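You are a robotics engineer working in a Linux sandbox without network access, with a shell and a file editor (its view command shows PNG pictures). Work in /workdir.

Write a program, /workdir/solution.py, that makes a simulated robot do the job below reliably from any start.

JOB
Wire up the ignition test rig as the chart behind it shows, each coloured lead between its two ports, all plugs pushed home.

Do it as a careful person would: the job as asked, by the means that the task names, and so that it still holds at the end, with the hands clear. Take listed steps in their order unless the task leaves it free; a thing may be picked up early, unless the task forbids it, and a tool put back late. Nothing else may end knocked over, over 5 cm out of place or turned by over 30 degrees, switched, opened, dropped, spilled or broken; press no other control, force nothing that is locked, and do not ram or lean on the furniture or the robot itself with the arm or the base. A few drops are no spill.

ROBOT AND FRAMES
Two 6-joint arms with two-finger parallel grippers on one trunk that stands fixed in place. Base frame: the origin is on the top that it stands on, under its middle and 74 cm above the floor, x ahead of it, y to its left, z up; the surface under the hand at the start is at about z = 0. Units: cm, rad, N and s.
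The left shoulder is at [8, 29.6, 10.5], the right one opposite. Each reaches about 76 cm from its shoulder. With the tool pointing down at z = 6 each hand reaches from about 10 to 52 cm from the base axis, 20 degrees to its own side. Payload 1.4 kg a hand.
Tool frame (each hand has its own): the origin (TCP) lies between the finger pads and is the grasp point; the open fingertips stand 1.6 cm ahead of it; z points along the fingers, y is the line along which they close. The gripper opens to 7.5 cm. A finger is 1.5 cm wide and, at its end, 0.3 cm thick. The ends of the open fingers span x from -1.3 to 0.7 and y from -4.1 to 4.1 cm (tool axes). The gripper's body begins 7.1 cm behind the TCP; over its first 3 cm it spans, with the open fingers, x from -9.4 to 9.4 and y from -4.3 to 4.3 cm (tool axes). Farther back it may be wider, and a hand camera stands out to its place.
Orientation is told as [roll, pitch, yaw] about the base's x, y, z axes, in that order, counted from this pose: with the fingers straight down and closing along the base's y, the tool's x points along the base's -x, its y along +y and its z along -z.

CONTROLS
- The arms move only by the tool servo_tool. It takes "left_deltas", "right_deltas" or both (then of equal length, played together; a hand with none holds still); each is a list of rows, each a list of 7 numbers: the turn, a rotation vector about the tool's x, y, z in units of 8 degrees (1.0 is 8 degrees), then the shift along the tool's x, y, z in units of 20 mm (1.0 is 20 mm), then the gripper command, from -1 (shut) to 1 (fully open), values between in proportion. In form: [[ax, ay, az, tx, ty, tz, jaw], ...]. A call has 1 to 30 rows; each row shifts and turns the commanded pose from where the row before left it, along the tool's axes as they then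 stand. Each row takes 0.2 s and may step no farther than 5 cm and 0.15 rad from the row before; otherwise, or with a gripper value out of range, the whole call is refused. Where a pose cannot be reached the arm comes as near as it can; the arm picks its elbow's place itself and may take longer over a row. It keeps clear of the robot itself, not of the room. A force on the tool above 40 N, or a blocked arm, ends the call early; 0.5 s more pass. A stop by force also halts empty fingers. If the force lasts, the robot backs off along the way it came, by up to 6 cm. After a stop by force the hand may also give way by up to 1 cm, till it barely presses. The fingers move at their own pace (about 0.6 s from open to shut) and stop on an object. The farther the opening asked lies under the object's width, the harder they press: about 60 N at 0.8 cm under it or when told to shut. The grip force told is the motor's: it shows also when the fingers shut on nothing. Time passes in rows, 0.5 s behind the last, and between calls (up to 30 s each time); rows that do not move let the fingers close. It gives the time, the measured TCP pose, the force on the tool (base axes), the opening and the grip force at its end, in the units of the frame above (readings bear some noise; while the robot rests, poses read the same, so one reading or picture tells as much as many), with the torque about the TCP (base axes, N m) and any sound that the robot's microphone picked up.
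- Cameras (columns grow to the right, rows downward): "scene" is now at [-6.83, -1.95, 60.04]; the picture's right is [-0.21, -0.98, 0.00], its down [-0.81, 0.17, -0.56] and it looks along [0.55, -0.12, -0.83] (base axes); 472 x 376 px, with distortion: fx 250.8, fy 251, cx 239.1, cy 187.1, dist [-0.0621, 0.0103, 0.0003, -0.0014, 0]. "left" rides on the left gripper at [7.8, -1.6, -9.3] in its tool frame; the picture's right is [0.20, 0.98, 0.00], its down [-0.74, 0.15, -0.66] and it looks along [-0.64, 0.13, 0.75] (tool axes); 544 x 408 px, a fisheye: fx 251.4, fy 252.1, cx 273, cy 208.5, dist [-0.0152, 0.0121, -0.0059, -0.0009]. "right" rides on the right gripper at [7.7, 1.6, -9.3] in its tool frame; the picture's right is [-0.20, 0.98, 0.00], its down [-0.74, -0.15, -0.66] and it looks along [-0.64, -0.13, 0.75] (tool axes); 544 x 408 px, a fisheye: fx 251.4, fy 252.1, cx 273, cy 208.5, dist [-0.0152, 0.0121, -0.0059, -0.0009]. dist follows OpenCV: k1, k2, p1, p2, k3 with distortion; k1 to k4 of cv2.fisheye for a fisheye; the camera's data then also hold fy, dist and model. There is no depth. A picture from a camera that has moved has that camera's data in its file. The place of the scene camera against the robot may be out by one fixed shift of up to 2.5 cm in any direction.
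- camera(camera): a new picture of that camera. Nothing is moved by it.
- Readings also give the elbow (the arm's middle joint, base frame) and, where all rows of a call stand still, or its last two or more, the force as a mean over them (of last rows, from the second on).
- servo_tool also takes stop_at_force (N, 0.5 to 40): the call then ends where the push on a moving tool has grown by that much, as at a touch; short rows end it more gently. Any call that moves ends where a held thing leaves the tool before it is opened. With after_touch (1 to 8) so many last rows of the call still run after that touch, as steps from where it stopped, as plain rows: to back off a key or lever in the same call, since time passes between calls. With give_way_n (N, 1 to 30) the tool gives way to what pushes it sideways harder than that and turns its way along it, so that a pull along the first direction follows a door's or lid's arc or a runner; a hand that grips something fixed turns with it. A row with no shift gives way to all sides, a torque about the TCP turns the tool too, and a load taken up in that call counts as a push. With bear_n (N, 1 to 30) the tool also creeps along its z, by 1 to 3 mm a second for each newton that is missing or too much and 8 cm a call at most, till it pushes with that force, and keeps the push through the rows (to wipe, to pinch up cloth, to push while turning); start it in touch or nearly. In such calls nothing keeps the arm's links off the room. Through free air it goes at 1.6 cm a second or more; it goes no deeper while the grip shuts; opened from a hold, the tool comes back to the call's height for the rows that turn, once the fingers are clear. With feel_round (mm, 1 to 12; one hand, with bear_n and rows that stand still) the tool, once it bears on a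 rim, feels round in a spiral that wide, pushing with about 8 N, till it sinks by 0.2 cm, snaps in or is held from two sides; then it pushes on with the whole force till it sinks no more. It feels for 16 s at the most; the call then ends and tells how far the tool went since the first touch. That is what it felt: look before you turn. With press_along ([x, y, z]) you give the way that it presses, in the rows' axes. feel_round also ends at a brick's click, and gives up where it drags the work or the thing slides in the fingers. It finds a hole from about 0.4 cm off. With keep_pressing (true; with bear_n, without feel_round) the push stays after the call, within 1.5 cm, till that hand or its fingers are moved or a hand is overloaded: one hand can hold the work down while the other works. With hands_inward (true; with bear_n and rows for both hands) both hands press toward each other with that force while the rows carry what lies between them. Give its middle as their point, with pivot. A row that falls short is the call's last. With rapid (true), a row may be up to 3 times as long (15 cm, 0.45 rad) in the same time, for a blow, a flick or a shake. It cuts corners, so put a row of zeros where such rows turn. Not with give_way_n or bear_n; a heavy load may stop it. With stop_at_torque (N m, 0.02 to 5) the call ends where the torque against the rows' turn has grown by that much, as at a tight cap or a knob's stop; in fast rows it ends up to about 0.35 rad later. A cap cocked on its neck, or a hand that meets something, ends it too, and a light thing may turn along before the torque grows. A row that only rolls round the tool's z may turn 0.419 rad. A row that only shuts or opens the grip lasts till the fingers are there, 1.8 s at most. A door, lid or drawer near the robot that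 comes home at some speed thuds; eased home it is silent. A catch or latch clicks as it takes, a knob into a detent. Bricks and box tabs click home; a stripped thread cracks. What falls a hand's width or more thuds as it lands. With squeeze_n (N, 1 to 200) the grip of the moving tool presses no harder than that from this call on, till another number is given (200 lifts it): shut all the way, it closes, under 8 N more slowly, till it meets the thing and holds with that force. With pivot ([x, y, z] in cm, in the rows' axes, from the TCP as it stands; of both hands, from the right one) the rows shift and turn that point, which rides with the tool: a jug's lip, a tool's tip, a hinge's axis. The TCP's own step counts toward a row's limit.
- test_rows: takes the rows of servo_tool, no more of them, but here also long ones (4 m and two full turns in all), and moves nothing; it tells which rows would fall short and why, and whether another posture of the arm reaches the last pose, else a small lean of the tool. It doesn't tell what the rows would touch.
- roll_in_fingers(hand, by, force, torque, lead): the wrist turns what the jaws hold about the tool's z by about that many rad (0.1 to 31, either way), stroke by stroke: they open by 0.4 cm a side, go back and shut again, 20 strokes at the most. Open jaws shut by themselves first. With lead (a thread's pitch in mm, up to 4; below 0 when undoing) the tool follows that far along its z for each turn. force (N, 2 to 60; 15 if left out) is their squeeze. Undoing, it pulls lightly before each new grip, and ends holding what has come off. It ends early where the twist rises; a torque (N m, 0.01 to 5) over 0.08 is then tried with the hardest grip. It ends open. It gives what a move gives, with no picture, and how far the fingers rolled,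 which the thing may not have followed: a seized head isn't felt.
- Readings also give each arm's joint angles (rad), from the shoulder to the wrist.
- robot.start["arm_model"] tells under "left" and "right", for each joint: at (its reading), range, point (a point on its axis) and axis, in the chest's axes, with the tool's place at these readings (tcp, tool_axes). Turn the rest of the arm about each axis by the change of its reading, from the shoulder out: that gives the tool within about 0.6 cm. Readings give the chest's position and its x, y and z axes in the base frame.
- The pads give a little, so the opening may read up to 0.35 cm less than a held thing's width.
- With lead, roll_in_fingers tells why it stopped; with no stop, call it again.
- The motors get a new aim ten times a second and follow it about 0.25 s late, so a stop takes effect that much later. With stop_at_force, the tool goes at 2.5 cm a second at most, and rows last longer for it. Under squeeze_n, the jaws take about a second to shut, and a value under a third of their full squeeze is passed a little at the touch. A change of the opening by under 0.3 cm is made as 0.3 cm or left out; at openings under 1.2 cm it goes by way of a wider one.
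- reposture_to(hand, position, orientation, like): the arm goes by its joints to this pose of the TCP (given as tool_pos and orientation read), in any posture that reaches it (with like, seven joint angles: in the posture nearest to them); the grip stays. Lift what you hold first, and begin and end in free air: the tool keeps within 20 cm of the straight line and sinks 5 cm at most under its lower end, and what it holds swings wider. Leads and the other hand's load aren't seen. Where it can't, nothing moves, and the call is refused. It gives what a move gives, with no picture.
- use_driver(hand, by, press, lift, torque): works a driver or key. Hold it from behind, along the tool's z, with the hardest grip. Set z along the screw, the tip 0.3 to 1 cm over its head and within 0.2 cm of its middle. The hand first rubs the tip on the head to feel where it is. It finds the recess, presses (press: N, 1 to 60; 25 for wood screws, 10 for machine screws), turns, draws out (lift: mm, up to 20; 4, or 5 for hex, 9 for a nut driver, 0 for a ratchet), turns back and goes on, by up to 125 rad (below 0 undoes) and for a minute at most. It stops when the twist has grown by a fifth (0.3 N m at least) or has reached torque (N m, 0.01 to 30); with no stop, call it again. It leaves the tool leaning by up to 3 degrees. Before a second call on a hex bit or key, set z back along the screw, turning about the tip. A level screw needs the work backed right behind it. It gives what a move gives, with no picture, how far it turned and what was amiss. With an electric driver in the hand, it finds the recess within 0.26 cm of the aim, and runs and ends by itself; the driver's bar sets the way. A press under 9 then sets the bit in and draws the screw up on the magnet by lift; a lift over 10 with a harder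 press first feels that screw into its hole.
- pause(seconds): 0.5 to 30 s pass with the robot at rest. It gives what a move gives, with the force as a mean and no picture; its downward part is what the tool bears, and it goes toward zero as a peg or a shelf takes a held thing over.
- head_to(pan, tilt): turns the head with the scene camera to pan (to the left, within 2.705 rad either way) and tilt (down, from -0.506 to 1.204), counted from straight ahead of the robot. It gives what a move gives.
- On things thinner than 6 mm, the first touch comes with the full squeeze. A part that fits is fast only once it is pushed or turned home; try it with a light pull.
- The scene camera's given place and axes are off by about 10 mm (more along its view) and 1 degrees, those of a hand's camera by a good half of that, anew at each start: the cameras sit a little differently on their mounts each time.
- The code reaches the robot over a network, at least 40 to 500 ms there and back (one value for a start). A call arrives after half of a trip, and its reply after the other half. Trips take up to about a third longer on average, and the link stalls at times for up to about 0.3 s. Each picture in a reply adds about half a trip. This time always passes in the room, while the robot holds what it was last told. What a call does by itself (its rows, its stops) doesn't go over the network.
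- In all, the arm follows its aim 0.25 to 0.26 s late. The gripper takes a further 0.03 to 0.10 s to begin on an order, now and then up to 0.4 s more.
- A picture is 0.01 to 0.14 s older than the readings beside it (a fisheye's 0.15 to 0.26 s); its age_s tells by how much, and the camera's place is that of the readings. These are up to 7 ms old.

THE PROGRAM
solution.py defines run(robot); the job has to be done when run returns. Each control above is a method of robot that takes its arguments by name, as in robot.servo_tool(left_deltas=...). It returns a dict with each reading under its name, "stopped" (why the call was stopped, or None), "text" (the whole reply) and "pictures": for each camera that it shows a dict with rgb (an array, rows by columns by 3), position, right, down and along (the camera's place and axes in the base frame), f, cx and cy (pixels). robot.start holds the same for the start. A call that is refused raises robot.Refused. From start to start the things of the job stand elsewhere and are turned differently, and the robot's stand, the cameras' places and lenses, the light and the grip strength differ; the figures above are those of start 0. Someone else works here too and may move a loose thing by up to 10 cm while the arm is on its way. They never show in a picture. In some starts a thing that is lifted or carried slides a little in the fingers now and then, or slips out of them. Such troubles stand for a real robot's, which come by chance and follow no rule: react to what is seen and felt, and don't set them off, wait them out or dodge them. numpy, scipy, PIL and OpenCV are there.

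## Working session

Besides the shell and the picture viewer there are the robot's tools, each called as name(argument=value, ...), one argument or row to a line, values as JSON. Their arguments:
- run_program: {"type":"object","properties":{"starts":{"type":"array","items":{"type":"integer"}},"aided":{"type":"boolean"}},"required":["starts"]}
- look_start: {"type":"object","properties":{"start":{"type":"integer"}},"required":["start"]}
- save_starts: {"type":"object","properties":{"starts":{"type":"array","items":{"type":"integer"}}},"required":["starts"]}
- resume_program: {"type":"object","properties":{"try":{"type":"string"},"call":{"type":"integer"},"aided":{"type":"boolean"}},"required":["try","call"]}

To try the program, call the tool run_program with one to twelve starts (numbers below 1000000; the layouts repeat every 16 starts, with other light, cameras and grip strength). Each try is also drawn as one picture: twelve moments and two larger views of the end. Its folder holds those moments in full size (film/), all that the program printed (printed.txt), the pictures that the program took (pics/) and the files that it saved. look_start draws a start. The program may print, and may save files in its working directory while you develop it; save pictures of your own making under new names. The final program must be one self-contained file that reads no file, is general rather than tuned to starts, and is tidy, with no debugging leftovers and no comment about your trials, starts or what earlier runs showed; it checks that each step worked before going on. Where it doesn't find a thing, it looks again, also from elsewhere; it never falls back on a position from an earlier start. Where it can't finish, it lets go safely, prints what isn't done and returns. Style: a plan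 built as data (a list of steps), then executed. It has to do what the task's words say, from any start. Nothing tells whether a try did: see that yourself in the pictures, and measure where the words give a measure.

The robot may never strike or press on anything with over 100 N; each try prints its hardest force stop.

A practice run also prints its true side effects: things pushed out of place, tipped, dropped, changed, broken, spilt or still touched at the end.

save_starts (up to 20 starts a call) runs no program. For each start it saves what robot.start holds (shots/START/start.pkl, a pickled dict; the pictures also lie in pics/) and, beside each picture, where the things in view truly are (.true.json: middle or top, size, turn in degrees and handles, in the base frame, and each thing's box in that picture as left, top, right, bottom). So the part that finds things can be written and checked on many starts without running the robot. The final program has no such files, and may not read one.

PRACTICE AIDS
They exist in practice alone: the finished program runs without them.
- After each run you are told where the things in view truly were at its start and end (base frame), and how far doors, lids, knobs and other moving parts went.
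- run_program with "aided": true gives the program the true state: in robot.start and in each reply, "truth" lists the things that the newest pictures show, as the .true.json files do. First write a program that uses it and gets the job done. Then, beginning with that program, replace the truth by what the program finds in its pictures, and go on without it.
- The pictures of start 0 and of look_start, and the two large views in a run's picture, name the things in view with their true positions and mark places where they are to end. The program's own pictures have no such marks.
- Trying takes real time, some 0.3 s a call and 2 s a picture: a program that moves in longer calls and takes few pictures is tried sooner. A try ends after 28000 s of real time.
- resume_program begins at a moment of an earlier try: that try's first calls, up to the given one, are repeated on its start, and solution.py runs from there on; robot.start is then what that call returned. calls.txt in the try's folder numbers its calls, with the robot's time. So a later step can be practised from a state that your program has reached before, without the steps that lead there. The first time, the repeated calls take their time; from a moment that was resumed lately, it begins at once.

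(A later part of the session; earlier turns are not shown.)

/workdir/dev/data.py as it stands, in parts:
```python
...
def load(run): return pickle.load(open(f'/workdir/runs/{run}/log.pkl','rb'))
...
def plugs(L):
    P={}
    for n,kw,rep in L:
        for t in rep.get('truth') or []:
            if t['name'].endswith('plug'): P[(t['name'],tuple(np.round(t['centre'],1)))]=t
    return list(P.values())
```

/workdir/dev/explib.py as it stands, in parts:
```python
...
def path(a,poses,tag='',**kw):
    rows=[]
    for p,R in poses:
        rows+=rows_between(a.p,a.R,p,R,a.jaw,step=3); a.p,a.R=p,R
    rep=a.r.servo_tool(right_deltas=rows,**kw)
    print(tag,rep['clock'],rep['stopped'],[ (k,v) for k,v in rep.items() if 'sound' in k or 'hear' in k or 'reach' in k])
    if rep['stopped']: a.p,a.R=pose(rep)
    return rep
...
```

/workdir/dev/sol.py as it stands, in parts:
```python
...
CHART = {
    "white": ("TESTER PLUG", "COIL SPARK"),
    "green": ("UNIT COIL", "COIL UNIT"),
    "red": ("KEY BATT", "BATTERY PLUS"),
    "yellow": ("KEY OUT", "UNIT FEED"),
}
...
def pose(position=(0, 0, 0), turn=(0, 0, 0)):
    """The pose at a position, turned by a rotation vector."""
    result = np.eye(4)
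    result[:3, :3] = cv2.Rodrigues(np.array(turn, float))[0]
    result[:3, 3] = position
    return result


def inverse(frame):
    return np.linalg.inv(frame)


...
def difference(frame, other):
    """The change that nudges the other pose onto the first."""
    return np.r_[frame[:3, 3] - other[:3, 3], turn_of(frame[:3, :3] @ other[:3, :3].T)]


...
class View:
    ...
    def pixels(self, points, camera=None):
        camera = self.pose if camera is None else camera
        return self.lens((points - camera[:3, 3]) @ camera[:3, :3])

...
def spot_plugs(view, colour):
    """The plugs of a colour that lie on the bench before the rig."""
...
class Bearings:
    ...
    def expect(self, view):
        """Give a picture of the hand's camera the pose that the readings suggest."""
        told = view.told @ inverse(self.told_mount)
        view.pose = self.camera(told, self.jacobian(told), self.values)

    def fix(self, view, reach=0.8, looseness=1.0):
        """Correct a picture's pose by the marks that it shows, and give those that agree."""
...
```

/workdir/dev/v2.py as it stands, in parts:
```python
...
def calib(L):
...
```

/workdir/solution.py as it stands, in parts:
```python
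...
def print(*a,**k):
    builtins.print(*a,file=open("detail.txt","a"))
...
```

```bash
cd /workdir/dev; cat > v3.py <<'EOF'
from v2 import *
np.set_printoptions(suppress=True,linewidth=200)
import os
def cached(run):
    f=f'/tmp/cal_{run}.pkl'
    if os.path.exists(f): return pickle.load(open(f,'rb'))
    L=load(run); B,V,cnt,res=calib(L)
    for v in V: B.expect(v); B.fix(v)
    pickle.dump((B,V),open(f,'wb')); return B,V
def truth(L):
    out=[]
    for t in plugs(L):
        T=pose(t['centre'],(0,0,np.radians(t['yaw'])))@pose((0,-0.2,0)); out.append((t['name'].split()[0],T))
    return out
if __name__=='__main__':
  ALL=[]
  for run in RUNS:
    L=load(run); B,V=cached(run); TR=truth(L); t=time.time()
    rig=pose((41.37,-15.2,0),(0,0,-np.pi/4)) if not run.endswith('t5') else B.rig()
    D=[]
    for i,v in enumerate(V):
        for col in CHART:
            for s,t1,t0 in spot_plugs(v,col):
                c=[(np.linalg.norm((inverse(rig)@T)[:2,3]-s.pose[:2,3]),j) for j,(n,T) in enumerate(TR) if n==col]
                d,j=min(c); 
                if d>2.5: print('   false',run,i,col,s.pose[:2,3].round(1),round(s.likeness,2),round(t1,2),round(t0,2),v.pixels(s.pose[:3,3]).round()); continue
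                D.append((i,j,s,t1,t0))
    good=[d for d in D if d[2].pixel_size<0.1]
    f=lambda x:np.concatenate([(pose((x[0],x[1],0),(0,0,x[2]))@d[2].pose)[:2,3]-TR[d[1]][1][:2,3] for d in good])
    x=optimize.least_squares(f,[41,-15,-.78],loss='soft_l1',f_scale=0.1).x; rig=pose((x[0],x[1],0),(0,0,x[2]))
    E=[]
    for i,j,s,t1,t0 in D:
        e=difference(s.pose,inverse(rig)@TR[j][1]); E.append([i,j,e[0],e[1],np.degrees(e[5]),s.likeness,t1,t0,s.pixel_size,TR[j][0]=='white'])
        if abs(E[-1][4])>10 or np.hypot(*e[:2])>0.9: print('   bad',run,TR[j][0],np.round(E[-1],2),V[i].pixels(s.pose[:3,3]).round())
    E=np.array(E); ALL.append(E); g=E[E[:,8]<0.1]
    print(run[4:],x[:2].round(2),np.degrees(x[2]).round(2),'n',len(E),np.bincount(E[:,1].astype(int),minlength=8),'med',np.median(np.abs(g[:,2:5]),0).round(2),'max',np.abs(g[:,2:5]).max(0).round(2),round(time.time()-t,1))
  E=np.vstack(ALL); print(np.quantile(E[:,5:8],[0,.02,.1,.5,.9,1],axis=0).round(2))
EOF
rm -f /tmp/cal_*; python3 v3.py
```

```text
   false 010_start0 0 white [-11.   -1.8] 0.55 0.97 -0.11 [469.  26.]
   false 010_start0 0 white [ 11.5 -38.4] 0.54 0.76 0.5 [48. 46.]
   false 010_start0 0 white [ 32.3 -14.9] 0.71 0.48 -0.5 [171. 247.]
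   false 010_start0 1 white [-18.3 -13.2] 0.53 0.55 0.5 [506.  65.]
   false 010_start0 1 white [ 29.1 -24.8] 0.55 0.5 0.49 [36. 74.]
   false 010_start0 1 white [ 30.1 -24.6] 0.63 0.5 0.41 [32. 80.]
   false 010_start0 2 white [-0.2 -2.1] 0.47 0.5 0.43 [492.  64.]
   false 010_start0 3 white [ 17.3 -30.1] 0.59 0.56 0.48 [296. 292.]
   false 010_start0 3 white [18.6 -3.8] 0.52 0.07 -0.11 [287. 129.]
   false 010_start0 3 white [18.6 -3.4] 0.52 0.31 -0.01 [288. 132.]
   false 010_start0 3 white [ 19.6 -30.1] 0.54 0.88 0.82 [274. 210.]
   false 010_start0 3 white [ 23.  -31.7] 0.56 1.01 0.14 [255. 189.]
   false 010_start0 3 white [25.  -3.4] 0.58 0.91 0.67 [208. 153.]
   false 010_start0 3 white [ 30.8 -15.9] 0.53 0.13 -0.5 [ 23. 111.]
   false 010_start0 3 white [ 32.5 -32.6] 0.51 1.05 0.92 [ 15. 104.]
   false 010_start0 3 white [ 36.7 -40.5] 0.55 0.5 0.46 [140. 165.]
   false 010_start0 3 green [ 31.1 -32.9] 0.57 0.5 0.45 [ 50. 106.]
   false 010_start0 3 green [ 31.1 -32.9] 0.68 0.5 -0.11 [ 50. 106.]
   false 010_start0 4 white [-24.8  -3.4] 0.48 1.03 0.01 [510. 106.]
   false 010_start0 4 white [-28.2 -37.5] 0.45 0.87 0.5 [226. 248.]
   false 010_start0 4 white [-26.8 -36.8] 0.47 1.3 0.5 [225. 251.]
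   false 010_start0 4 white [-27.  -36.9] 0.47 1.19 0.49 [225. 250.]
   false 010_start0 4 white [-26.5 -36.6] 0.47 1.34 0.5 [225. 251.]
   false 010_start0 4 white [-26.5 -36.6] 0.47 1.35 0.5 [225. 251.]
   false 010_start0 4 white [-26.5 -36.6] 0.47 1.34 0.5 [225. 251.]
   false 010_start0 4 white [-25.  -35.7] 0.45 0.82 0.7 [232. 247.]
   false 010_start0 4 white [-24.5 -28.5] 0.45 0.5 -0.5 [474.  48.]
   false 010_start0 4 white [-25.5 -36. ] 0.45 1.05 0.6 [229. 249.]
   false 010_start0 4 white [-23.2 -35.2] 0.47 0.79 0.23 [217. 264.]
   false 010_start0 4 white [-21.4 -34.3] 0.47 0.58 -0.22 [220. 266.]
   false 010_start0 4 white [-16.8 -10.9] 0.75 0.17 -0.24 [493.  50.]
   false 010_start0 4 white [-16.7 -10.9] 0.79 0.19 -0.26 [493.  50.]
   false 010_start0 4 white [-16.7 -10.9] 0.79 0.19 -0.26 [493.  50.]
   false 010_start0 4 white [-16.8 -10.9] 0.79 0.15 -0.23 [493.  50.]
   false 010_start0 4 white [ 0.8 -3.3] 0.56 0.2 -0.01 [235. 146.]
   false 010_start0 4 white [  3.6 -35.7] 0.61 0.5 0.5 [351. 271.]
   false 010_start0 4 white [  3.8 -36.8] 0.53 1.17 0.02 [399. 306.]
   false 010_start0 4 white [  3.3 -36.3] 0.52 0.54 0.3 [396. 309.]
   false 010_start0 4 green [ -1.5 -28.7] 0.45 0.3 0.11 [200.  87.]
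   false 010_start0 4 red [-24.2 -28.8] 0.73 0.5 0.5 [462.  54.]
   false 010_start0 4 red [-22.7 -28.1] 0.64 0.95 0.5 [465.  43.]
   false 010_start0 5 white [-35.6 -10.9] 0.63 0.2 0.0 [520.  90.]
   false 010_start0 5 white [-35.6 -10.9] 0.63 0.19 0.01 [520.  90.]
   false 010_start0 5 white [-35.6 -10.9] 0.63 0.2 0.0 [520.  90.]
   false 010_start0 5 white [-31.9 -13.8] 0.54 0.5 0.18 [507.  68.]
   false 010_start0 5 white [-31.9 -13.8] 0.54 0.5 0.18 [507.  68.]
   false 010_start0 5 white [-31.9 -13.8] 0.54 0.5 0.18 [507.  68.]
   false 010_start0 5 white [-31.9 -13.8] 0.54 0.5 0.18 [507.  68.]
   false 010_start0 5 white [-30.  -15.2] 0.55 0.5 0.23 [499.  55.]
   false 010_start0 5 white [-30.  -15.3] 0.55 0.5 0.23 [499.  55.]
   false 010_start0 5 white [-29.9 -15.4] 0.58 0.5 0.48 [499.  54.]
   false 010_start0 5 white [-29.9 -15.4] 0.58 0.5 0.48 [499.  54.]
   false 010_start0 5 white [ 13. -27.] 0.5 0.5 -0.45 [60. 38.]
   false 010_start0 5 white [ 16.9 -26.3] 0.67 0.68 0.5 [42. 63.]
   false 010_start0 5 white [ 18.5 -26. ] 0.56 0.5 -0.08 [36. 73.]
   false 010_start0 6 white [-49.5 -19. ] 0.66 -0.28 -0.36 [514.  95.]
   false 010_start0 6 white [-49.6 -15.7] 0.67 0.21 0.15 [504. 115.]
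   false 010_start0 6 white [-40.7 -23. ] 0.57 0.28 -0.42 [488.  39.]
   false 010_start0 6 white [-41.4 -14.4] 0.53 0.5 -0.11 [464. 106.]
   false 010_start0 6 white [-41.4 -14.3] 0.53 0.5 -0.11 [464. 106.]
   false 010_start0 6 white [-41.4 -14.3] 0.53 0.5 -0.11 [464. 106.]
   false 010_start0 6 white [-41.2 -14.5] 0.53 0.5 -0.1 [464. 105.]
   false 010_start0 6 white [-40.9 -14.9] 0.45 0.5 0.18 [463. 101.]
   false 010_start0 6 white [  3.6 -16.9] 0.54 0.5 0.5 [45. 58.]
   false 010_start0 6 white [  5.1 -16. ] 0.51 0.5 0.45 [38. 69.]
   false 010_start0 6 white [  5.5 -16.1] 0.51 0.5 0.47 [36. 69.]
   false 010_start0 6 white [  5.5 -15.9] 0.5 0.96 0.45 [36. 71.]
   false 010_start0 7 white [-29.1 -37.4] 0.45 0.09 -0.1 [252. 230.]
   false 010_start0 7 white [-26.  -34.4] 0.48 0.79 0.62 [256. 230.]
   false 010_start0 7 white [  6.  -35.3] 0.47 0.5 0.5 [308. 223.]
   false 010_start0 7 white [  6.1 -35.4] 0.47 0.5 0.5 [308. 223.]
   false 010_start0 7 white [  6.  -35.3] 0.47 0.5 0.5 [308. 223.]
   false 010_start0 7 white [  6.1 -35.4] 0.47 0.5 0.5 [308. 223.]
   false 010_start0 7 white [  9.9 -37.4] 0.47 0.82 0.5 [311. 222.]
   false 010_start0 7 white [  9.8 -37.3] 0.47 0.7 0.5 [311. 222.]
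   false 010_start0 7 white [  9.3 -37.1] 0.48 0.5 0.22 [312. 223.]
   false 010_start0 7 white [ 10.  -37.4] 0.48 0.79 0.5 [311. 222.]
   false 010_start0 7 white [ 11. -38.] 0.47 0.68 0.47 [311. 222.]
   false 010_start0 7 white [ 12.4 -38.8] 0.46 0.5 0.33 [314. 222.]
   false 010_start0 7 white [ 11.  -38.1] 0.51 0.5 0.5 [318. 224.]
   false 010_start0 7 white [ 11.3 -38.3] 0.55 0.5 0.49 [318. 224.]
   false 010_start0 7 white [ 13.6 -39.4] 0.58 0.5 0.15 [317. 222.]
   false 010_start0 7 white [ 14.7 -40. ] 0.6 0.5 -0.5 [316. 222.]
   false 010_start0 7 white [ 14.9 -40.1] 0.6 0.08 -0.47 [315. 221.]
   false 010_start0 7 white [ 15.  -40.1] 0.6 0.15 -0.48 [315. 221.]
   false 010_start0 7 white [ 15.1 -40.2] 0.6 0.25 -0.48 [315. 221.]
   false 010_start0 7 white [ 16.1 -40.7] 0.6 -0.04 -0.35 [316. 221.]
   false 010_start0 7 white [ 16.3 -40.9] 0.6 0.17 -0.39 [317. 221.]
   false 010_start0 7 white [ 16.5 -41. ] 0.6 0.39 -0.43 [317. 221.]
   false 010_start0 7 red [-32.5 -35.3] 0.56 0.63 -0.03 [414.  90.]
   false 010_start0 7 yellow [-42.9 -41. ] 0.49 0.63 -0.35 [477.  89.]
   false 010_start0 7 yellow [-42.3 -40.3] 0.48 0.74 -0.09 [481.  85.]
   false 010_start0 7 yellow [-42.4 -40.5] 0.47 0.6 -0.25 [480.  86.]
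   false 010_start0 7 yellow [  3.3 -27.4] 0.48 0.44 0.17 [ 36. 119.]
   false 010_start0 7 yellow [  6.4 -28.9] 0.59 0.68 0.48 [ 52. 135.]
   false 010_start0 7 yellow [ 12.2 -30.9] 0.76 0.5 0.5 [ 56. 152.]
   false 010_start0 8 white [-45.6 -37.6] 0.47 1.7 1.0 [245. 262.]
   false 010_start0 8 white [-48.7  -3.2] 0.63 0.79 -0.06 [514.  97.]
   false 010_start0 8 white [-45.5 -37.6] 0.51 1.56 1.13 [245. 262.]
   false 010_start0 8 white [-44.  -37.1] 0.58 1.31 1.01 [246. 265.]
   false 010_start0 8 white [-43.8 -37. ] 0.6 1.34 1.02 [246. 266.]
   false 010_start0 8 white [-44.5 -37.2] 0.54 1.53 1.1 [246. 264.]
   false 010_start0 8 white [-41.1 -36.1] 0.62 0.94 0.5 [250. 272.]
   false 010_start0 8 white [-43.8 -37. ] 0.6 1.31 1.01 [246. 266.]
   false 010_start0 8 white [-41.2 -36.1] 0.63 0.86 0.5 [250. 272.]
   false 010_start0 8 white [-41.9 -36.4] 0.67 0.5 0.5 [248. 273.]
   false 010_start0 8 white [-42.6 -36.7] 0.63 0.5 0.5 [246. 274.]
   false 010_start0 8 white [-41.1 -36.1] 0.68 0.98 0.5 [251. 272.]
   false 010_start0 8 white [-33.7 -34.9] 0.58 0.5 -0.21 [273. 276.]
   false 010_start0 8 white [-15.7 -14.1] 0.52 0.48 0.13 [39. 74.]
   false 010_start0 8 white [-11.3 -12.9] 0.72 0.32 -0.04 [ 22. 115.]
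   false 010_start0 8 white [21.6 -2.3] 0.54 0.86 0.05 [  4. 224.]
   false 010_start0 8 red [-33.1 -29.6] 0.65 0.28 0.23 [278.  35.]
   bad 010_start0 white [  3.     6.    -0.34   1.09 178.96   0.72   0.    -0.5    0.06   1.  ] [363.  89.]
   bad 010_start0 white [   5.      6.      0.91    0.42 -179.82    0.51   -0.05   -0.26    0.13    1.  ] [135. 178.]
start0 [ 41.3 -15.3] -45.02 n 45 [4 6 4 8 5 5 7 6] med [0.07 0.04 1.2 ] max [  0.34   1.09 178.96] 5.9
   false 010_start1 0 white [-12.6  -1.8] 0.6 0.96 0.54 [466.  23.]
   false 010_start1 0 white [ 11.6 -37.8] 0.54 0.57 0.54 [50. 47.]
   false 010_start1 0 white [31.8 -5.9] 0.52 0.47 -0.3 [220. 262.]
   false 010_start1 0 white [ 30.1 -14.4] 0.58 0.56 -0.5 [172. 235.]
   false 010_start1 0 white [ 33.2 -14.2] 0.58 0.57 0.38 [167. 247.]
   false 010_start1 1 white [-24.4 -10.6] 0.59 0.59 0.45 [523.  91.]
   false 010_start1 1 white [-24.4 -10.6] 0.59 0.59 0.45 [523.  91.]
   false 010_start1 1 white [-24.4 -10.6] 0.59 0.59 0.45 [523.  91.]
   false 010_start1 1 white [-24.4 -10.6] 0.59 0.59 0.45 [523.  91.]
   false 010_start1 1 white [-19.7 -13.4] 0.59 0.49 0.29 [509.  70.]
   false 010_start1 1 white [-18.5 -14.3] 0.54 0.5 0.14 [505.  63.]
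   false 010_start1 1 white [-14.9 -17.1] 0.47 0.72 0.69 [489.  37.]
   false 010_start1 1 white [-12.9 -17.8] 0.58 0.49 -0.49 [477.  28.]
   false 010_start1 2 white [-0.9 -2.1] 0.53 1.0 0.03 [488.  70.]
   false 010_start1 3 white [-21.5 -34. ] 0.57 0.5 0.5 [519.  94.]
   false 010_start1 3 white [ -9.1 -38.4] 0.47 1.18 0.58 [284. 201.]
   false 010_start1 3 white [-4.2 -5.5] 0.46 0.36 0.03 [518. 101.]
   false 010_start1 3 white [  1.8 -10.2] 0.49 0.5 0.5 [506.  68.]
   false 010_start1 3 white [  3.6 -11.3] 0.64 0.6 0.5 [497.  57.]
   false 010_start1 3 white [  4.8 -12. ] 0.72 0.5 -0.02 [491.  48.]
   false 010_start1 3 white [  7.5 -31.3] 0.47 0.5 0.5 [260. 231.]
   false 010_start1 3 white [ 11.7 -30.8] 0.48 0.81 0.5 [247. 304.]
   false 010_start1 3 white [ 14.2 -29.6] 0.63 0.99 0.96 [273. 207.]
   false 010_start1 3 white [ 15.5 -29.6] 0.47 1.08 0.46 [273. 208.]
   false 010_start1 3 white [18.4 -3.3] 0.48 0.51 -0.02 [283. 129.]
   false 010_start1 3 white [ 20.8 -32. ] 0.47 1.29 0.86 [303. 254.]
   false 010_start1 3 white [ 27.4 -36.7] 0.55 1.48 0.77 [303. 228.]
   false 010_start1 3 white [ 28.1 -37.3] 0.56 1.45 0.34 [304. 228.]
   false 010_start1 3 white [ 26.7 -36. ] 0.53 1.5 0.5 [300. 227.]
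   false 010_start1 3 white [ 28.6 -37.9] 0.58 1.56 0.49 [309. 230.]
   false 010_start1 3 white [ 26.9 -36.2] 0.54 1.44 0.63 [299. 227.]
   false 010_start1 3 white [ 28.  -37.2] 0.56 1.4 0.9 [305. 229.]
   false 010_start1 3 white [ 27.5 -36.8] 0.55 1.51 0.7 [303. 229.]
   false 010_start1 3 white [ 28.4 -37.7] 0.6 1.55 1.09 [306. 229.]
   false 010_start1 3 white [ 28.  -37.2] 0.56 1.4 0.9 [305. 229.]
   false 010_start1 3 white [ 28.4 -37.7] 0.6 1.55 1.09 [306. 229.]
   false 010_start1 3 white [ 28.5 -37.8] 0.65 1.08 0.62 [307. 229.]
   false 010_start1 3 white [ 29.1 -38.3] 0.65 1.56 0.84 [307. 228.]
   false 010_start1 3 white [ 30.5 -34.2] 0.58 0.42 -0.08 [ 90. 115.]
   false 010_start1 3 white [ 28.8 -38.1] 0.65 1.58 0.51 [308. 230.]
   false 010_start1 3 white [ 30.4 -34.2] 0.59 0.46 0.06 [ 91. 114.]
   false 010_start1 3 white [ 30.5 -34.2] 0.58 0.43 -0.08 [ 90. 115.]
   false 010_start1 3 white [ 30.8 -39.7] 0.6 1.47 0.5 [302. 224.]
   false 010_start1 3 white [ 30.3 -39.3] 0.56 1.59 0.6 [305. 226.]
   false 010_start1 3 white [ 30.8 -39.7] 0.6 1.47 0.5 [302. 224.]
   false 010_start1 3 white [ 29.6 -38.8] 0.59 1.49 0.67 [307. 228.]
   false 010_start1 3 white [ 30.3 -39.3] 0.56 1.59 0.6 [305. 226.]
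   false 010_start1 3 white [ 30.8 -39.7] 0.6 1.47 0.5 [302. 224.]
   false 010_start1 3 white [ 30.9 -39.8] 0.6 1.48 0.5 [302. 224.]
   false 010_start1 3 white [ 31.1 -40. ] 0.6 1.48 0.51 [302. 223.]
   false 010_start1 3 white [ 31.4 -40.2] 0.58 1.46 0.55 [302. 223.]
   false 010_start1 3 green [ -1.3 -29.7] 0.56 -0.24 -0.27 [461.  58.]
   false 010_start1 3 green [  0.1 -29. ] 0.57 1.45 0.79 [465.  46.]
   false 010_start1 3 red [ 28.7 -35.9] 0.47 1.2 1.01 [216. 174.]
   false 010_start1 3 red [ 30.8 -37.9] 0.48 1.13 1.12 [219. 181.]
   false 010_start1 4 white [-46.  -35.2] 0.45 0.5 -0.4 [516.  96.]
   false 010_start1 4 white [-31.1 -40.5] 0.62 0.6 0.5 [215. 250.]
   false 010_start1 4 white [-32.  -38.3] 0.5 0.57 0.44 [312. 182.]
   false 010_start1 4 white [-31.  -40.4] 0.63 0.5 0.5 [213. 252.]
   false 010_start1 4 white [-32.1 -41.1] 0.63 0.5 0.5 [212. 251.]
   false 010_start1 4 white [-30.7 -37.7] 0.48 0.5 0.48 [311. 182.]
   false 010_start1 4 white [-29.3 -39.5] 0.63 0.6 0.5 [215. 252.]
   false 010_start1 4 white [-28.9 -36.8] 0.49 0.68 0.13 [313. 179.]
   false 010_start1 4 white [-27.8 -38.6] 0.5 0.5 0.5 [216. 253.]
   false 010_start1 4 white [-29.4 -39.5] 0.62 0.53 0.5 [215. 252.]
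   false 010_start1 4 white [-29.6 -37.2] 0.49 0.5 -0.03 [310. 182.]
   false 010_start1 4 white [-30.8 -40.4] 0.59 0.5 0.5 [213. 252.]
   false 010_start1 4 white [-29.  -36.9] 0.49 0.13 -0.0 [310. 182.]
   false 010_start1 4 white [-30.2  -3.7] 0.51 0.5 0.03 [527. 110.]
   false 010_start1 4 white [-30.2  -3.8] 0.51 0.5 0.03 [527. 110.]
   false 010_start1 4 white [-30.1 -40. ] 0.56 0.5 0.5 [213. 252.]
   false 010_start1 4 white [-29.  -36.9] 0.49 0.1 0.0 [310. 182.]
   false 010_start1 4 white [-27.9 -38.7] 0.51 0.5 0.5 [216. 253.]
   false 010_start1 4 white [-29.  -36.9] 0.46 0.07 0.01 [310. 182.]
   false 010_start1 4 white [-26.3 -37.7] 0.46 0.7 0.59 [223. 249.]
   false 010_start1 4 white [-20.  -10.6] 0.63 0.35 0.21 [505.  64.]
   false 010_start1 4 white [-19.5 -10.7] 0.65 0.5 -0.06 [502.  62.]
   false 010_start1 4 white [-19.6 -10.9] 0.63 0.12 -0.14 [503.  61.]
   false 010_start1 4 white [-17.6 -11.9] 0.52 0.5 0.49 [492.  49.]
   false 010_start1 4 white [-9.6 -1.8] 0.55 -0.15 -0.5 [355. 126.]
   false 010_start1 4 white [  1.1 -33.5] 0.46 0.04 -0.28 [304. 242.]
   false 010_start1 4 white [  1.1 -33.5] 0.46 0.04 -0.28 [304. 242.]
   false 010_start1 4 white [  1.5 -33.3] 0.5 0.05 -0.03 [279. 215.]
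   false 010_start1 4 white [ 10.6 -15.8] 0.55 -0.04 -0.45 [ 20. 115.]
   false 010_start1 4 white [ 12.2 -34.1] 0.45 0.99 -0.05 [ 14. 106.]
   false 010_start1 4 white [ 12.4 -34.2] 0.46 0.99 -0.05 [ 14. 107.]
   false 010_start1 4 green [  9.2 -34.7] 0.57 0.5 -0.17 [ 90. 118.]
   false 010_start1 4 red [-28.2 -32.2] 0.6 0.89 0.52 [449.  87.]
   false 010_start1 6 white [-48.5 -18.6] 0.57 0.72 0.29 [497.  97.]
   false 010_start1 6 white [-48.6 -15.1] 0.64 -0.17 -0.25 [485. 118.]
   false 010_start1 6 white [-48.2 -22.9] 0.51 0.5 0.49 [509.  70.]
   false 010_start1 6 white [-48.2 -22.9] 0.51 0.5 0.5 [509.  70.]
   false 010_start1 6 white [-40.8 -14.4] 0.55 0.5 -0.07 [446. 106.]
   false 010_start1 6 white [-40.8 -14.5] 0.55 0.5 -0.07 [446. 106.]
   false 010_start1 6 white [-40.8 -14.4] 0.55 0.5 -0.07 [446. 106.]
   false 010_start1 6 white [-40.7 -21.1] 0.49 0.5 0.5 [469.  57.]
   false 010_start1 6 white [-40.7 -21.2] 0.48 0.5 0.5 [469.  56.]
   false 010_start1 6 white [-40.8 -14.5] 0.55 0.5 -0.07 [446. 106.]
   false 010_start1 6 white [-40.2 -15.4] 0.46 0.49 0.13 [446.  98.]
   false 010_start1 6 white [-40.2 -15.4] 0.46 0.49 0.13 [446.  98.]
   false 010_start1 6 white [ -0.1 -18.5] 0.65 0.5 -0.5 [62. 36.]
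   false 010_start1 6 white [  0.3 -18.4] 0.65 0.5 -0.49 [59. 38.]
   false 010_start1 6 white [  1. -18.] 0.56 0.48 0.48 [56. 43.]
< truncated lines 220-2010 >
...14 6 white [-0.2 -1.9] 0.69 0.87 0.22 [ 92. 149.]
   false 011_start14 6 white [  2.  -14.9] 0.7 0.5 -0.05 [50. 51.]
   false 011_start14 6 white [  6.8 -11.9] 0.62 0.5 0.17 [29. 83.]
   false 011_start14 6 white [10.3 -8.8] 0.59 -0.05 -0.49 [ 20. 108.]
   false 011_start14 7 white [-30.6 -39. ] 0.46 0.61 0.5 [195. 272.]
   false 011_start14 7 white [-30.8 -39.2] 0.46 0.6 0.5 [194. 272.]
   false 011_start14 7 white [-30.8 -39.2] 0.46 0.6 0.5 [194. 272.]
   false 011_start14 7 white [-30.6 -39. ] 0.46 0.61 0.5 [195. 272.]
   false 011_start14 7 white [-30.8 -39.2] 0.46 0.6 0.5 [194. 272.]
   false 011_start14 7 white [-30.9 -39.4] 0.46 0.59 0.5 [193. 272.]
   false 011_start14 7 white [-30.6 -39. ] 0.45 0.64 0.5 [195. 272.]
   false 011_start14 7 white [-29.6 -37.8] 0.45 0.28 -0.27 [197. 274.]
   false 011_start14 7 white [-29.6 -37.8] 0.45 0.28 -0.27 [197. 274.]
   false 011_start14 7 white [-27.6 -35.6] 0.47 -0.26 -0.41 [201. 280.]
   false 011_start14 7 white [-25.7 -34.2] 0.51 0.91 0.5 [183. 314.]
   false 011_start14 7 white [ -9.  -27.9] 0.54 1.22 0.8 [349. 298.]
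   false 011_start14 7 white [ -8.6 -28.2] 0.46 0.65 0.02 [366. 314.]
   false 011_start14 7 white [  5.2 -32.5] 0.46 0.5 0.5 [300. 220.]
   false 011_start14 7 white [-0.1 -3.2] 0.64 0.01 -0.22 [ 12. 155.]
   false 011_start14 7 white [ 0.7 -3.3] 0.66 0.69 0.15 [  6. 156.]
   false 011_start14 7 white [  3.8 -31.9] 0.47 0.5 0.5 [298. 220.]
   false 011_start14 7 white [  5.4 -32.7] 0.49 0.5 0.09 [301. 221.]
   false 011_start14 7 white [  7.3 -33.5] 0.5 0.5 0.5 [302. 220.]
   false 011_start14 7 white [  7.4 -33.6] 0.5 0.5 0.5 [302. 220.]
   false 011_start14 7 white [  9.  -34.4] 0.52 0.65 0.5 [306. 221.]
   false 011_start14 7 white [  9.1 -34.4] 0.54 0.5 0.5 [306. 221.]
   false 011_start14 7 white [  9.1 -34.4] 0.53 0.5 0.5 [306. 221.]
   false 011_start14 7 white [  9.1 -34.4] 0.53 0.5 0.5 [306. 221.]
   false 011_start14 7 white [ 10.5 -35.1] 0.55 0.5 0.5 [308. 221.]
   false 011_start14 7 white [ 11.  -35.4] 0.56 0.58 0.5 [308. 221.]
   false 011_start14 7 white [ 11.1 -35.4] 0.53 0.59 0.5 [308. 221.]
   false 011_start14 7 white [ 13.2 -36.3] 0.54 0.5 -0.49 [305. 219.]
   false 011_start14 7 white [ 13.  -36.3] 0.54 0.57 0.5 [307. 220.]
   false 011_start14 7 white [ 15.6 -37.5] 0.55 0.5 -0.5 [309. 220.]
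   false 011_start14 7 white [ 15.4 -37.4] 0.55 1.07 0.5 [306. 219.]
   false 011_start14 7 white [ 16.4 -37.8] 0.55 1.09 0.5 [304. 218.]
   false 011_start14 7 white [ 16.5 -37.8] 0.54 1.04 0.5 [304. 218.]
   false 011_start14 7 white [ 16.  -37.5] 0.51 1.1 0.5 [301. 217.]
   false 011_start14 7 white [ 20.6 -28.7] 0.7 0.92 0.75 [ 14. 155.]
   false 011_start14 7 white [ 20.5 -28.7] 0.7 0.92 0.82 [ 14. 155.]
   false 011_start14 7 yellow [-35.3 -36. ] 0.52 0.5 -0.02 [442. 102.]
   false 011_start14 7 yellow [-33.1 -34. ] 0.62 0.5 0.37 [442.  90.]
   false 011_start14 7 yellow [-32.6 -33.3] 0.56 0.5 0.19 [449.  83.]
   false 011_start14 7 yellow [ 13.5 -27.1] 0.78 0.58 0.5 [ 15. 142.]
   false 011_start14 8 white [-53.4 -39.5] 0.54 1.07 0.55 [237. 248.]
   false 011_start14 8 white [-52.4 -38.8] 0.59 0.5 0.5 [239. 248.]
   false 011_start14 8 white [-56.8 -41.3] 0.54 0.5 0.5 [238. 243.]
   false 011_start14 8 white [-53.8 -39.6] 0.55 0.86 0.5 [238. 246.]
   false 011_start14 8 white [-50.9 -38.1] 0.57 0.5 0.5 [239. 249.]
   false 011_start14 8 white [-53.6 -39.5] 0.51 0.59 0.5 [239. 246.]
   false 011_start14 8 white [-50.5 -37.8] 0.59 0.74 0.5 [241. 248.]
   false 011_start14 8 white [-50.9 -38.1] 0.46 0.64 0.57 [238. 250.]
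   false 011_start14 8 white [-53.9 -39.7] 0.5 0.62 0.5 [238. 246.]
   false 011_start14 8 white [-50.3 -37.6] 0.54 0.59 0.59 [243. 245.]
   false 011_start14 8 white [-49.1 -37. ] 0.59 0.61 0.5 [244. 245.]
   false 011_start14 8 white [-49.9 -37.4] 0.57 0.62 0.62 [243. 246.]
   false 011_start14 8 white [-47.7 -36.3] 0.64 0.6 0.5 [245. 247.]
   false 011_start14 8 white [-47.8 -36.4] 0.63 0.6 0.5 [245. 247.]
   false 011_start14 8 white [-47.6 -36.3] 0.64 0.61 0.5 [245. 247.]
   false 011_start14 8 white [-47.9 -36.6] 0.54 0.5 0.5 [241. 253.]
   false 011_start14 8 white [-45.6 -35.6] 0.58 0.75 0.72 [240. 261.]
   false 011_start14 8 white [-44.8 -35.3] 0.62 0.75 0.73 [240. 263.]
   false 011_start14 8 white [-46.6 -36. ] 0.56 0.6 0.5 [241. 256.]
   false 011_start14 8 white [-45.7 -35.7] 0.58 0.76 0.71 [239. 261.]
   false 011_start14 8 white [-44.8 -35.3] 0.63 0.75 0.73 [240. 263.]
   false 011_start14 8 white [-44.7 -35.2] 0.62 0.75 0.73 [240. 263.]
   false 011_start14 8 white [-44.  -34.9] 0.64 0.73 0.67 [241. 265.]
   false 011_start14 8 white [-44.5 -35. ] 0.57 0.56 0.5 [243. 259.]
   false 011_start14 8 white [-44.5 -35. ] 0.55 0.57 0.5 [243. 259.]
   false 011_start14 8 white [-44.  -34.9] 0.64 0.74 0.7 [241. 265.]
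   false 011_start14 8 white [-44.  -34.9] 0.63 0.71 0.65 [241. 265.]
   false 011_start14 8 white [-45.6 -35.6] 0.53 0.74 0.69 [240. 261.]
   false 011_start14 8 white [-43.5 -34.7] 0.63 0.68 0.5 [241. 266.]
   false 011_start14 8 white [-43.5 -34.7] 0.62 0.69 0.5 [241. 266.]
   false 011_start14 8 white [-44.  -34.9] 0.55 0.6 0.51 [242. 263.]
   false 011_start14 8 white [-42.4 -34.3] 0.58 0.74 0.5 [243. 269.]
   false 011_start14 8 white [-41.7 -34. ] 0.49 0.51 0.5 [245. 269.]
   false 011_start14 8 white [-41.5 -33.9] 0.52 0.88 0.59 [246. 267.]
   false 011_start14 8 white [-39.7 -33.4] 0.49 0.5 0.34 [248. 276.]
   false 011_start14 8 white [-41.1 -33.8] 0.52 0.52 0.5 [245. 272.]
   false 011_start14 8 white [-39.4 -32.9] 0.46 0.89 -0.36 [255. 257.]
   false 011_start14 8 white [-38.4 -33. ] 0.52 1.03 0.5 [253. 275.]
   false 011_start14 8 white [-15.1 -12.2] 0.73 0.5 -0.5 [33. 82.]
   false 011_start14 8 white [ -8.2 -35.6] 0.53 1.13 0.99 [35. 78.]
   false 011_start14 8 red [-12.8 -33.2] 0.46 0.88 0.5 [54. 60.]
   false 011_start14 8 yellow [-36.3 -27.6] 0.45 0.05 0.01 [320.  34.]
   bad 011_start14 white [  0.     6.     0.81   1.18 -33.02   0.47   0.14   0.03   0.16   1.  ] [230. 270.]
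   bad 011_start14 white [   1.      6.      0.61    0.23 -138.04    0.46    0.08    0.02    0.15    1.  ] [111. 185.]
   bad 011_start14 white [   2.      6.      0.66    0.44 -176.38    0.71    0.01   -0.24    0.11    1.  ] [217. 160.]
   bad 011_start14 green [ 2.    4.   -0.03  1.13  4.99  0.62  0.07  0.05  0.09  0.  ] [461.  18.]
   bad 011_start14 white [  3.     6.     0.87   0.65 -94.26   0.5    0.03  -0.05   0.09   1.  ] [122. 160.]
   bad 011_start14 green [   3.      4.     -0.39    0.9  -128.36    0.64   -0.28   -0.5     0.07    0.  ] [504.  71.]
   bad 011_start14 yellow [ 3.    3.   -0.42  0.64 39.32  0.89  0.25 -0.23  0.11  0.  ] [526. 111.]
   bad 011_start14 red [ 4.    0.   -0.46  0.88 90.93  0.7  -0.5  -0.5   0.07  0.  ] [509.  66.]
   bad 011_start14 red [ 4.    0.   -0.46  0.88 90.97  0.7  -0.5  -0.5   0.07  0.  ] [509.  66.]
   bad 011_start14 red [ 4.    0.   -0.46  0.88 90.93  0.7  -0.5  -0.5   0.07  0.  ] [509.  66.]
   bad 011_start14 red [ 4.    0.    0.86  0.15 79.75  0.66  0.68 -0.38  0.07  0.  ] [501.  56.]
   bad 011_start14 red [ 4.    0.    0.86  0.15 79.74  0.66  0.68 -0.38  0.07  0.  ] [501.  56.]
   bad 011_start14 white [   5.      5.      0.81    0.4  -174.07    0.63   -0.01   -0.16    0.14    1.  ] [129. 185.]
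   bad 011_start14 yellow [  7.     3.    -0.1    0.21 -30.4    0.93   0.26  -0.2    0.09   0.  ] [ 16. 139.]
   bad 011_start14 yellow [   8.      2.     -0.09   -0.1  -179.57    0.8     0.12    0.02    0.05    0.  ] [325.  14.]
start14 [ 41.18 -15.31] -45.0 n 45 [10  1  4  8  7  5  6  4] med [0.1  0.16 1.74] max [  0.87   1.13 179.57] 7.1
   false 011_start15 0 white [-11.8  -1.4] 0.58 0.92 0.12 [471.  27.]
   false 011_start15 0 white [ 12.8 -38.4] 0.54 0.63 0.07 [50. 46.]
   false 011_start15 0 white [ 12.8 -38.4] 0.54 0.58 0.06 [50. 46.]
   false 011_start15 0 white [30.2 -6.5] 0.62 0.0 -0.09 [221. 261.]
   false 011_start15 1 white [-15.5 -16. ] 0.66 0.46 0.18 [488.  39.]
   false 011_start15 1 white [-15.1 -16.2] 0.72 0.49 0.49 [486.  37.]
   false 011_start15 1 white [ 26.2 -24.8] 0.55 0.69 0.02 [48. 49.]
   false 011_start15 1 white [ 34.6 -22.1] 0.55 0.5 0.02 [ 20. 106.]
   false 011_start15 1 white [ 34.6 -22.1] 0.55 0.5 0.02 [ 20. 106.]
   false 011_start15 2 white [-1.1 -2.1] 0.53 0.77 -0.02 [491.  63.]
   false 011_start15 2 white [ 31.5 -25.7] 0.52 0.21 -0.5 [58. 37.]
   false 011_start15 3 white [  3.6 -27.8] 0.6 -0.23 -0.44 [421.  29.]
   false 011_start15 3 white [ 3.1 -9.4] 0.66 0.5 0.36 [496.  54.]
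   false 011_start15 3 white [  4.2 -10.2] 0.59 0.5 -0.5 [490.  45.]
   false 011_start15 3 white [ 21.3 -31.3] 0.46 0.5 -0.4 [298. 245.]
   false 011_start15 3 white [ 21.6 -31.5] 0.53 1.21 0.17 [299. 245.]
   false 011_start15 3 white [ 22.1 -31.7] 0.5 1.2 -0.5 [302. 246.]
   false 011_start15 3 white [ 22.1 -31.8] 0.49 0.49 -0.07 [303. 248.]
   false 011_start15 3 white [ 22.1 -31.8] 0.49 0.5 0.07 [304. 249.]
   false 011_start15 3 white [ 22.9 -32.3] 0.5 1.26 0.5 [308. 249.]
   false 011_start15 3 white [ 28.8 -31.7] 0.63 -0.33 -0.5 [ 97. 101.]
   false 011_start15 3 white [ 30.1 -37.8] 0.47 -0.13 -0.14 [304. 226.]
   false 011_start15 3 green [ -2.5 -28.2] 0.56 0.64 0.5 [478.  31.]
   false 011_start15 3 green [ 44.1 -39.7] 0.72 1.03 0.5 [ 27. 152.]
   false 011_start15 4 white [-25.3  -5.5] 0.57 0.48 -0.41 [522.  99.]
   false 011_start15 4 white [  4.5 -36.3] 0.64 0.5 -0.32 [355. 280.]
   false 011_start15 4 white [  4.9 -36.7] 0.64 0.5 0.42 [356. 279.]
   false 011_start15 4 white [  5.2 -36.9] 0.65 0.5 0.5 [356. 277.]
   false 011_start15 4 white [  5.3 -37. ] 0.65 0.5 0.5 [356. 277.]
   false 011_start15 4 white [  5.2 -36.9] 0.65 0.5 0.47 [355. 276.]
   false 011_start15 4 white [  5.3 -37. ] 0.65 0.5 0.5 [356. 277.]
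   false 011_start15 4 white [  7.1 -37.9] 0.53 0.79 0.52 [324. 244.]
   false 011_start15 4 white [  7.3 -38.1] 0.53 0.83 0.7 [326. 245.]
   false 011_start15 4 white [  7.3 -38.1] 0.53 0.83 0.7 [326. 245.]
   false 011_start15 4 white [  7.5 -15.9] 0.63 0.65 0.26 [35. 85.]
   false 011_start15 4 white [  7.1 -37.9] 0.53 0.79 0.52 [324. 244.]
   false 011_start15 4 white [  7.1 -37.9] 0.53 0.79 0.52 [324. 244.]
   false 011_start15 4 white [  7.3 -38.1] 0.53 0.83 0.7 [326. 245.]
   false 011_start15 4 white [  8.8 -15.6] 0.61 -0.41 -0.5 [27. 99.]
   false 011_start15 4 white [ 10.4 -32.1] 0.46 0.87 0.41 [29. 85.]
   false 011_start15 4 white [  9.8 -32.3] 0.45 0.5 -0.5 [45. 87.]
   false 011_start15 4 white [ 10.  -32.5] 0.46 0.85 -0.5 [46. 90.]
   false 011_start15 4 white [ 10.7 -32.3] 0.51 0.94 -0.5 [29. 87.]
   false 011_start15 4 white [ 10.6 -32.3] 0.51 0.99 -0.5 [30. 87.]
   false 011_start15 4 white [ 21.4 -41.2] 0.6 0.5 0.5 [ 58. 147.]
   false 011_start15 4 white [ 21.5 -41.3] 0.74 0.5 0.49 [ 59. 147.]
   false 011_start15 4 green [  9.5 -33.8] 0.64 0.5 0.46 [ 94. 109.]
   false 011_start15 4 red [-23.9 -31.3] 0.55 0.5 0.09 [420.  79.]
   false 011_start15 5 white [-36.  -11.7] 0.49 0.43 0.04 [519.  90.]
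   false 011_start15 5 white [-29.7 -16.4] 0.59 1.01 0.41 [495.  50.]
   false 011_start15 5 white [-27.5 -17.9] 0.56 0.5 -0.14 [484.  35.]
   false 011_start15 5 white [-22.6 -20.4] 0.48 0.5 0.1 [450.   6.]
   false 011_start15 5 white [ 15.4 -26.3] 0.56 0.5 0.35 [51. 49.]
   false 011_start15 5 white [ 16.1 -26.2] 0.49 0.5 0.34 [48. 53.]
   false 011_start15 5 white [ 19.3 -25.7] 0.5 0.5 0.4 [35. 71.]
   false 011_start15 5 white [ 21.6 -24.7] 0.51 0.71 -0.31 [29. 87.]
   false 011_start15 5 green [ 30.6 -22.4] 0.49 0.79 -0.16 [  9. 129.]
   false 011_start15 5 green [ 30.6 -22.4] 0.49 0.8 -0.16 [  9. 129.]
   false 011_start15 5 green [ 30.6 -22.4] 0.49 0.79 -0.15 [  9. 129.]
   false 011_start15 6 white [-49.6 -19.4] 0.58 0.12 -0.41 [516. 103.]
   false 011_start15 6 white [-42.3 -23.4] 0.48 0.69 0.62 [498.  53.]
   false 011_start15 6 white [  2.7 -17.7] 0.51 0.44 -0.19 [56. 41.]
   false 011_start15 6 white [  3.8 -16.9] 0.54 0.46 0.25 [50. 50.]
   false 011_start15 6 white [  3.8 -16.9] 0.54 0.45 0.23 [50. 50.]
   false 011_start15 6 white [  7.9 -14.3] 0.71 1.14 -0.2 [32. 78.]
   false 011_start15 6 white [17.2 -1.9] 0.61 0.98 0.07 [ 22. 162.]
   false 011_start15 6 white [21.8 -2. ] 0.57 1.02 -0.07 [  8. 162.]
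   false 011_start15 7 white [-29.7 -31.9] 0.5 0.77 0.44 [470.  20.]
   false 011_start15 7 white [-28.8 -15.4] 0.7 0.5 -0.29 [473.  30.]
   false 011_start15 7 white [ 13.9 -39.1] 0.46 1.3 0.5 [315. 226.]
   false 011_start15 7 white [ 14.  -39.1] 0.48 1.25 0.5 [314. 226.]
   false 011_start15 7 white [ 14.1 -39.2] 0.47 1.31 0.5 [315. 226.]
   false 011_start15 7 white [ 14.2 -39.3] 0.49 1.34 0.5 [315. 226.]
   false 011_start15 7 white [ 14.4 -39.4] 0.51 1.35 0.5 [316. 226.]
   false 011_start15 7 white [ 16.7 -40.6] 0.53 1.41 0.5 [319. 227.]
   false 011_start15 7 white [ 17.2 -40.9] 0.53 0.5 0.27 [321. 227.]
   false 011_start15 7 white [ 18.2 -41.4] 0.53 0.5 0.14 [320. 227.]
   false 011_start15 7 white [ 22.3 -38.5] 0.45 0.49 0.47 [177. 179.]
   false 011_start15 7 red [-30.5 -34.5] 0.67 0.5 -0.24 [431.  62.]
   false 011_start15 7 red [-28.6 -32.6] 0.64 0.5 0.41 [435.  41.]
   false 011_start15 7 red [-28.4 -32.2] 0.64 0.5 0.43 [437.  36.]
   false 011_start15 7 red [ -3. -27.] 0.68 0.5 -0.5 [107.  85.]
   false 011_start15 7 red [ -2.9 -27.1] 0.68 0.5 -0.5 [107.  85.]
   false 011_start15 7 yellow [-42.5 -41.2] 0.54 0.13 -0.5 [499.  75.]
   false 011_start15 7 yellow [-41.7 -40.7] 0.53 -0.29 -0.37 [498.  73.]
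   false 011_start15 7 yellow [  8.1 -27.9] 0.54 0.64 0.5 [ 32. 114.]
   false 011_start15 8 white [-48.8  -3.1] 0.57 0.9 0.0 [521. 109.]
   false 011_start15 8 white [-41.8 -38.7] 0.71 0.59 0.5 [244. 280.]
   false 011_start15 8 white [-43.3 -39.2] 0.62 0.72 0.5 [241. 276.]
   false 011_start15 8 white [-41.8 -38.7] 0.71 0.59 0.5 [244. 280.]
   false 011_start15 8 white [-42.8 -39. ] 0.67 0.58 0.5 [242. 277.]
   false 011_start15 8 white [-41.3 -38.3] 0.7 1.03 0.59 [248. 273.]
   false 011_start15 8 white [-38.7 -37.6] 0.71 0.63 0.52 [253. 279.]
   false 011_start15 8 white [-39.  -37.7] 0.57 0.69 0.65 [252. 278.]
   false 011_start15 8 white [-13.2 -13.9] 0.51 0.99 -0.21 [30. 71.]
   false 011_start15 8 white [ -8.9 -11.4] 0.76 0.31 0.0 [ 26. 117.]
   false 011_start15 8 white [17.5 -2.3] 0.66 0.91 0.13 [  6. 207.]
   false 011_start15 8 white [17.5 -2.5] 0.51 0.79 0.37 [  6. 206.]
   bad 011_start15 white [ 6.    6.    1.03  0.49 75.91  0.58  0.11 -0.32  0.15  1.  ] [ 22. 108.]
   bad 011_start15 yellow [  7.     2.    -0.34   0.22 159.45   0.63   0.22  -0.07   0.08   0.  ] [456. 113.]
   bad 011_start15 yellow [   7.      3.      0.14   -0.02 -179.93    0.93    0.17    0.06    0.07    0.  ] [ 36. 122.]
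start15 [ 41.3  -15.29] -45.05 n 43 [3 7 5 7 6 4 7 4] med [0.13 0.04 0.61] max [  0.34   0.22 179.93] 4.7
[[ 0.45 -0.5  -0.5 ]
 [ 0.47 -0.07 -0.5 ]
 [ 0.55  0.08 -0.42]
 [ 0.9   1.41 -0.03]
 [ 0.97  1.54  0.13]
 [ 1.    1.73  0.44]]
```

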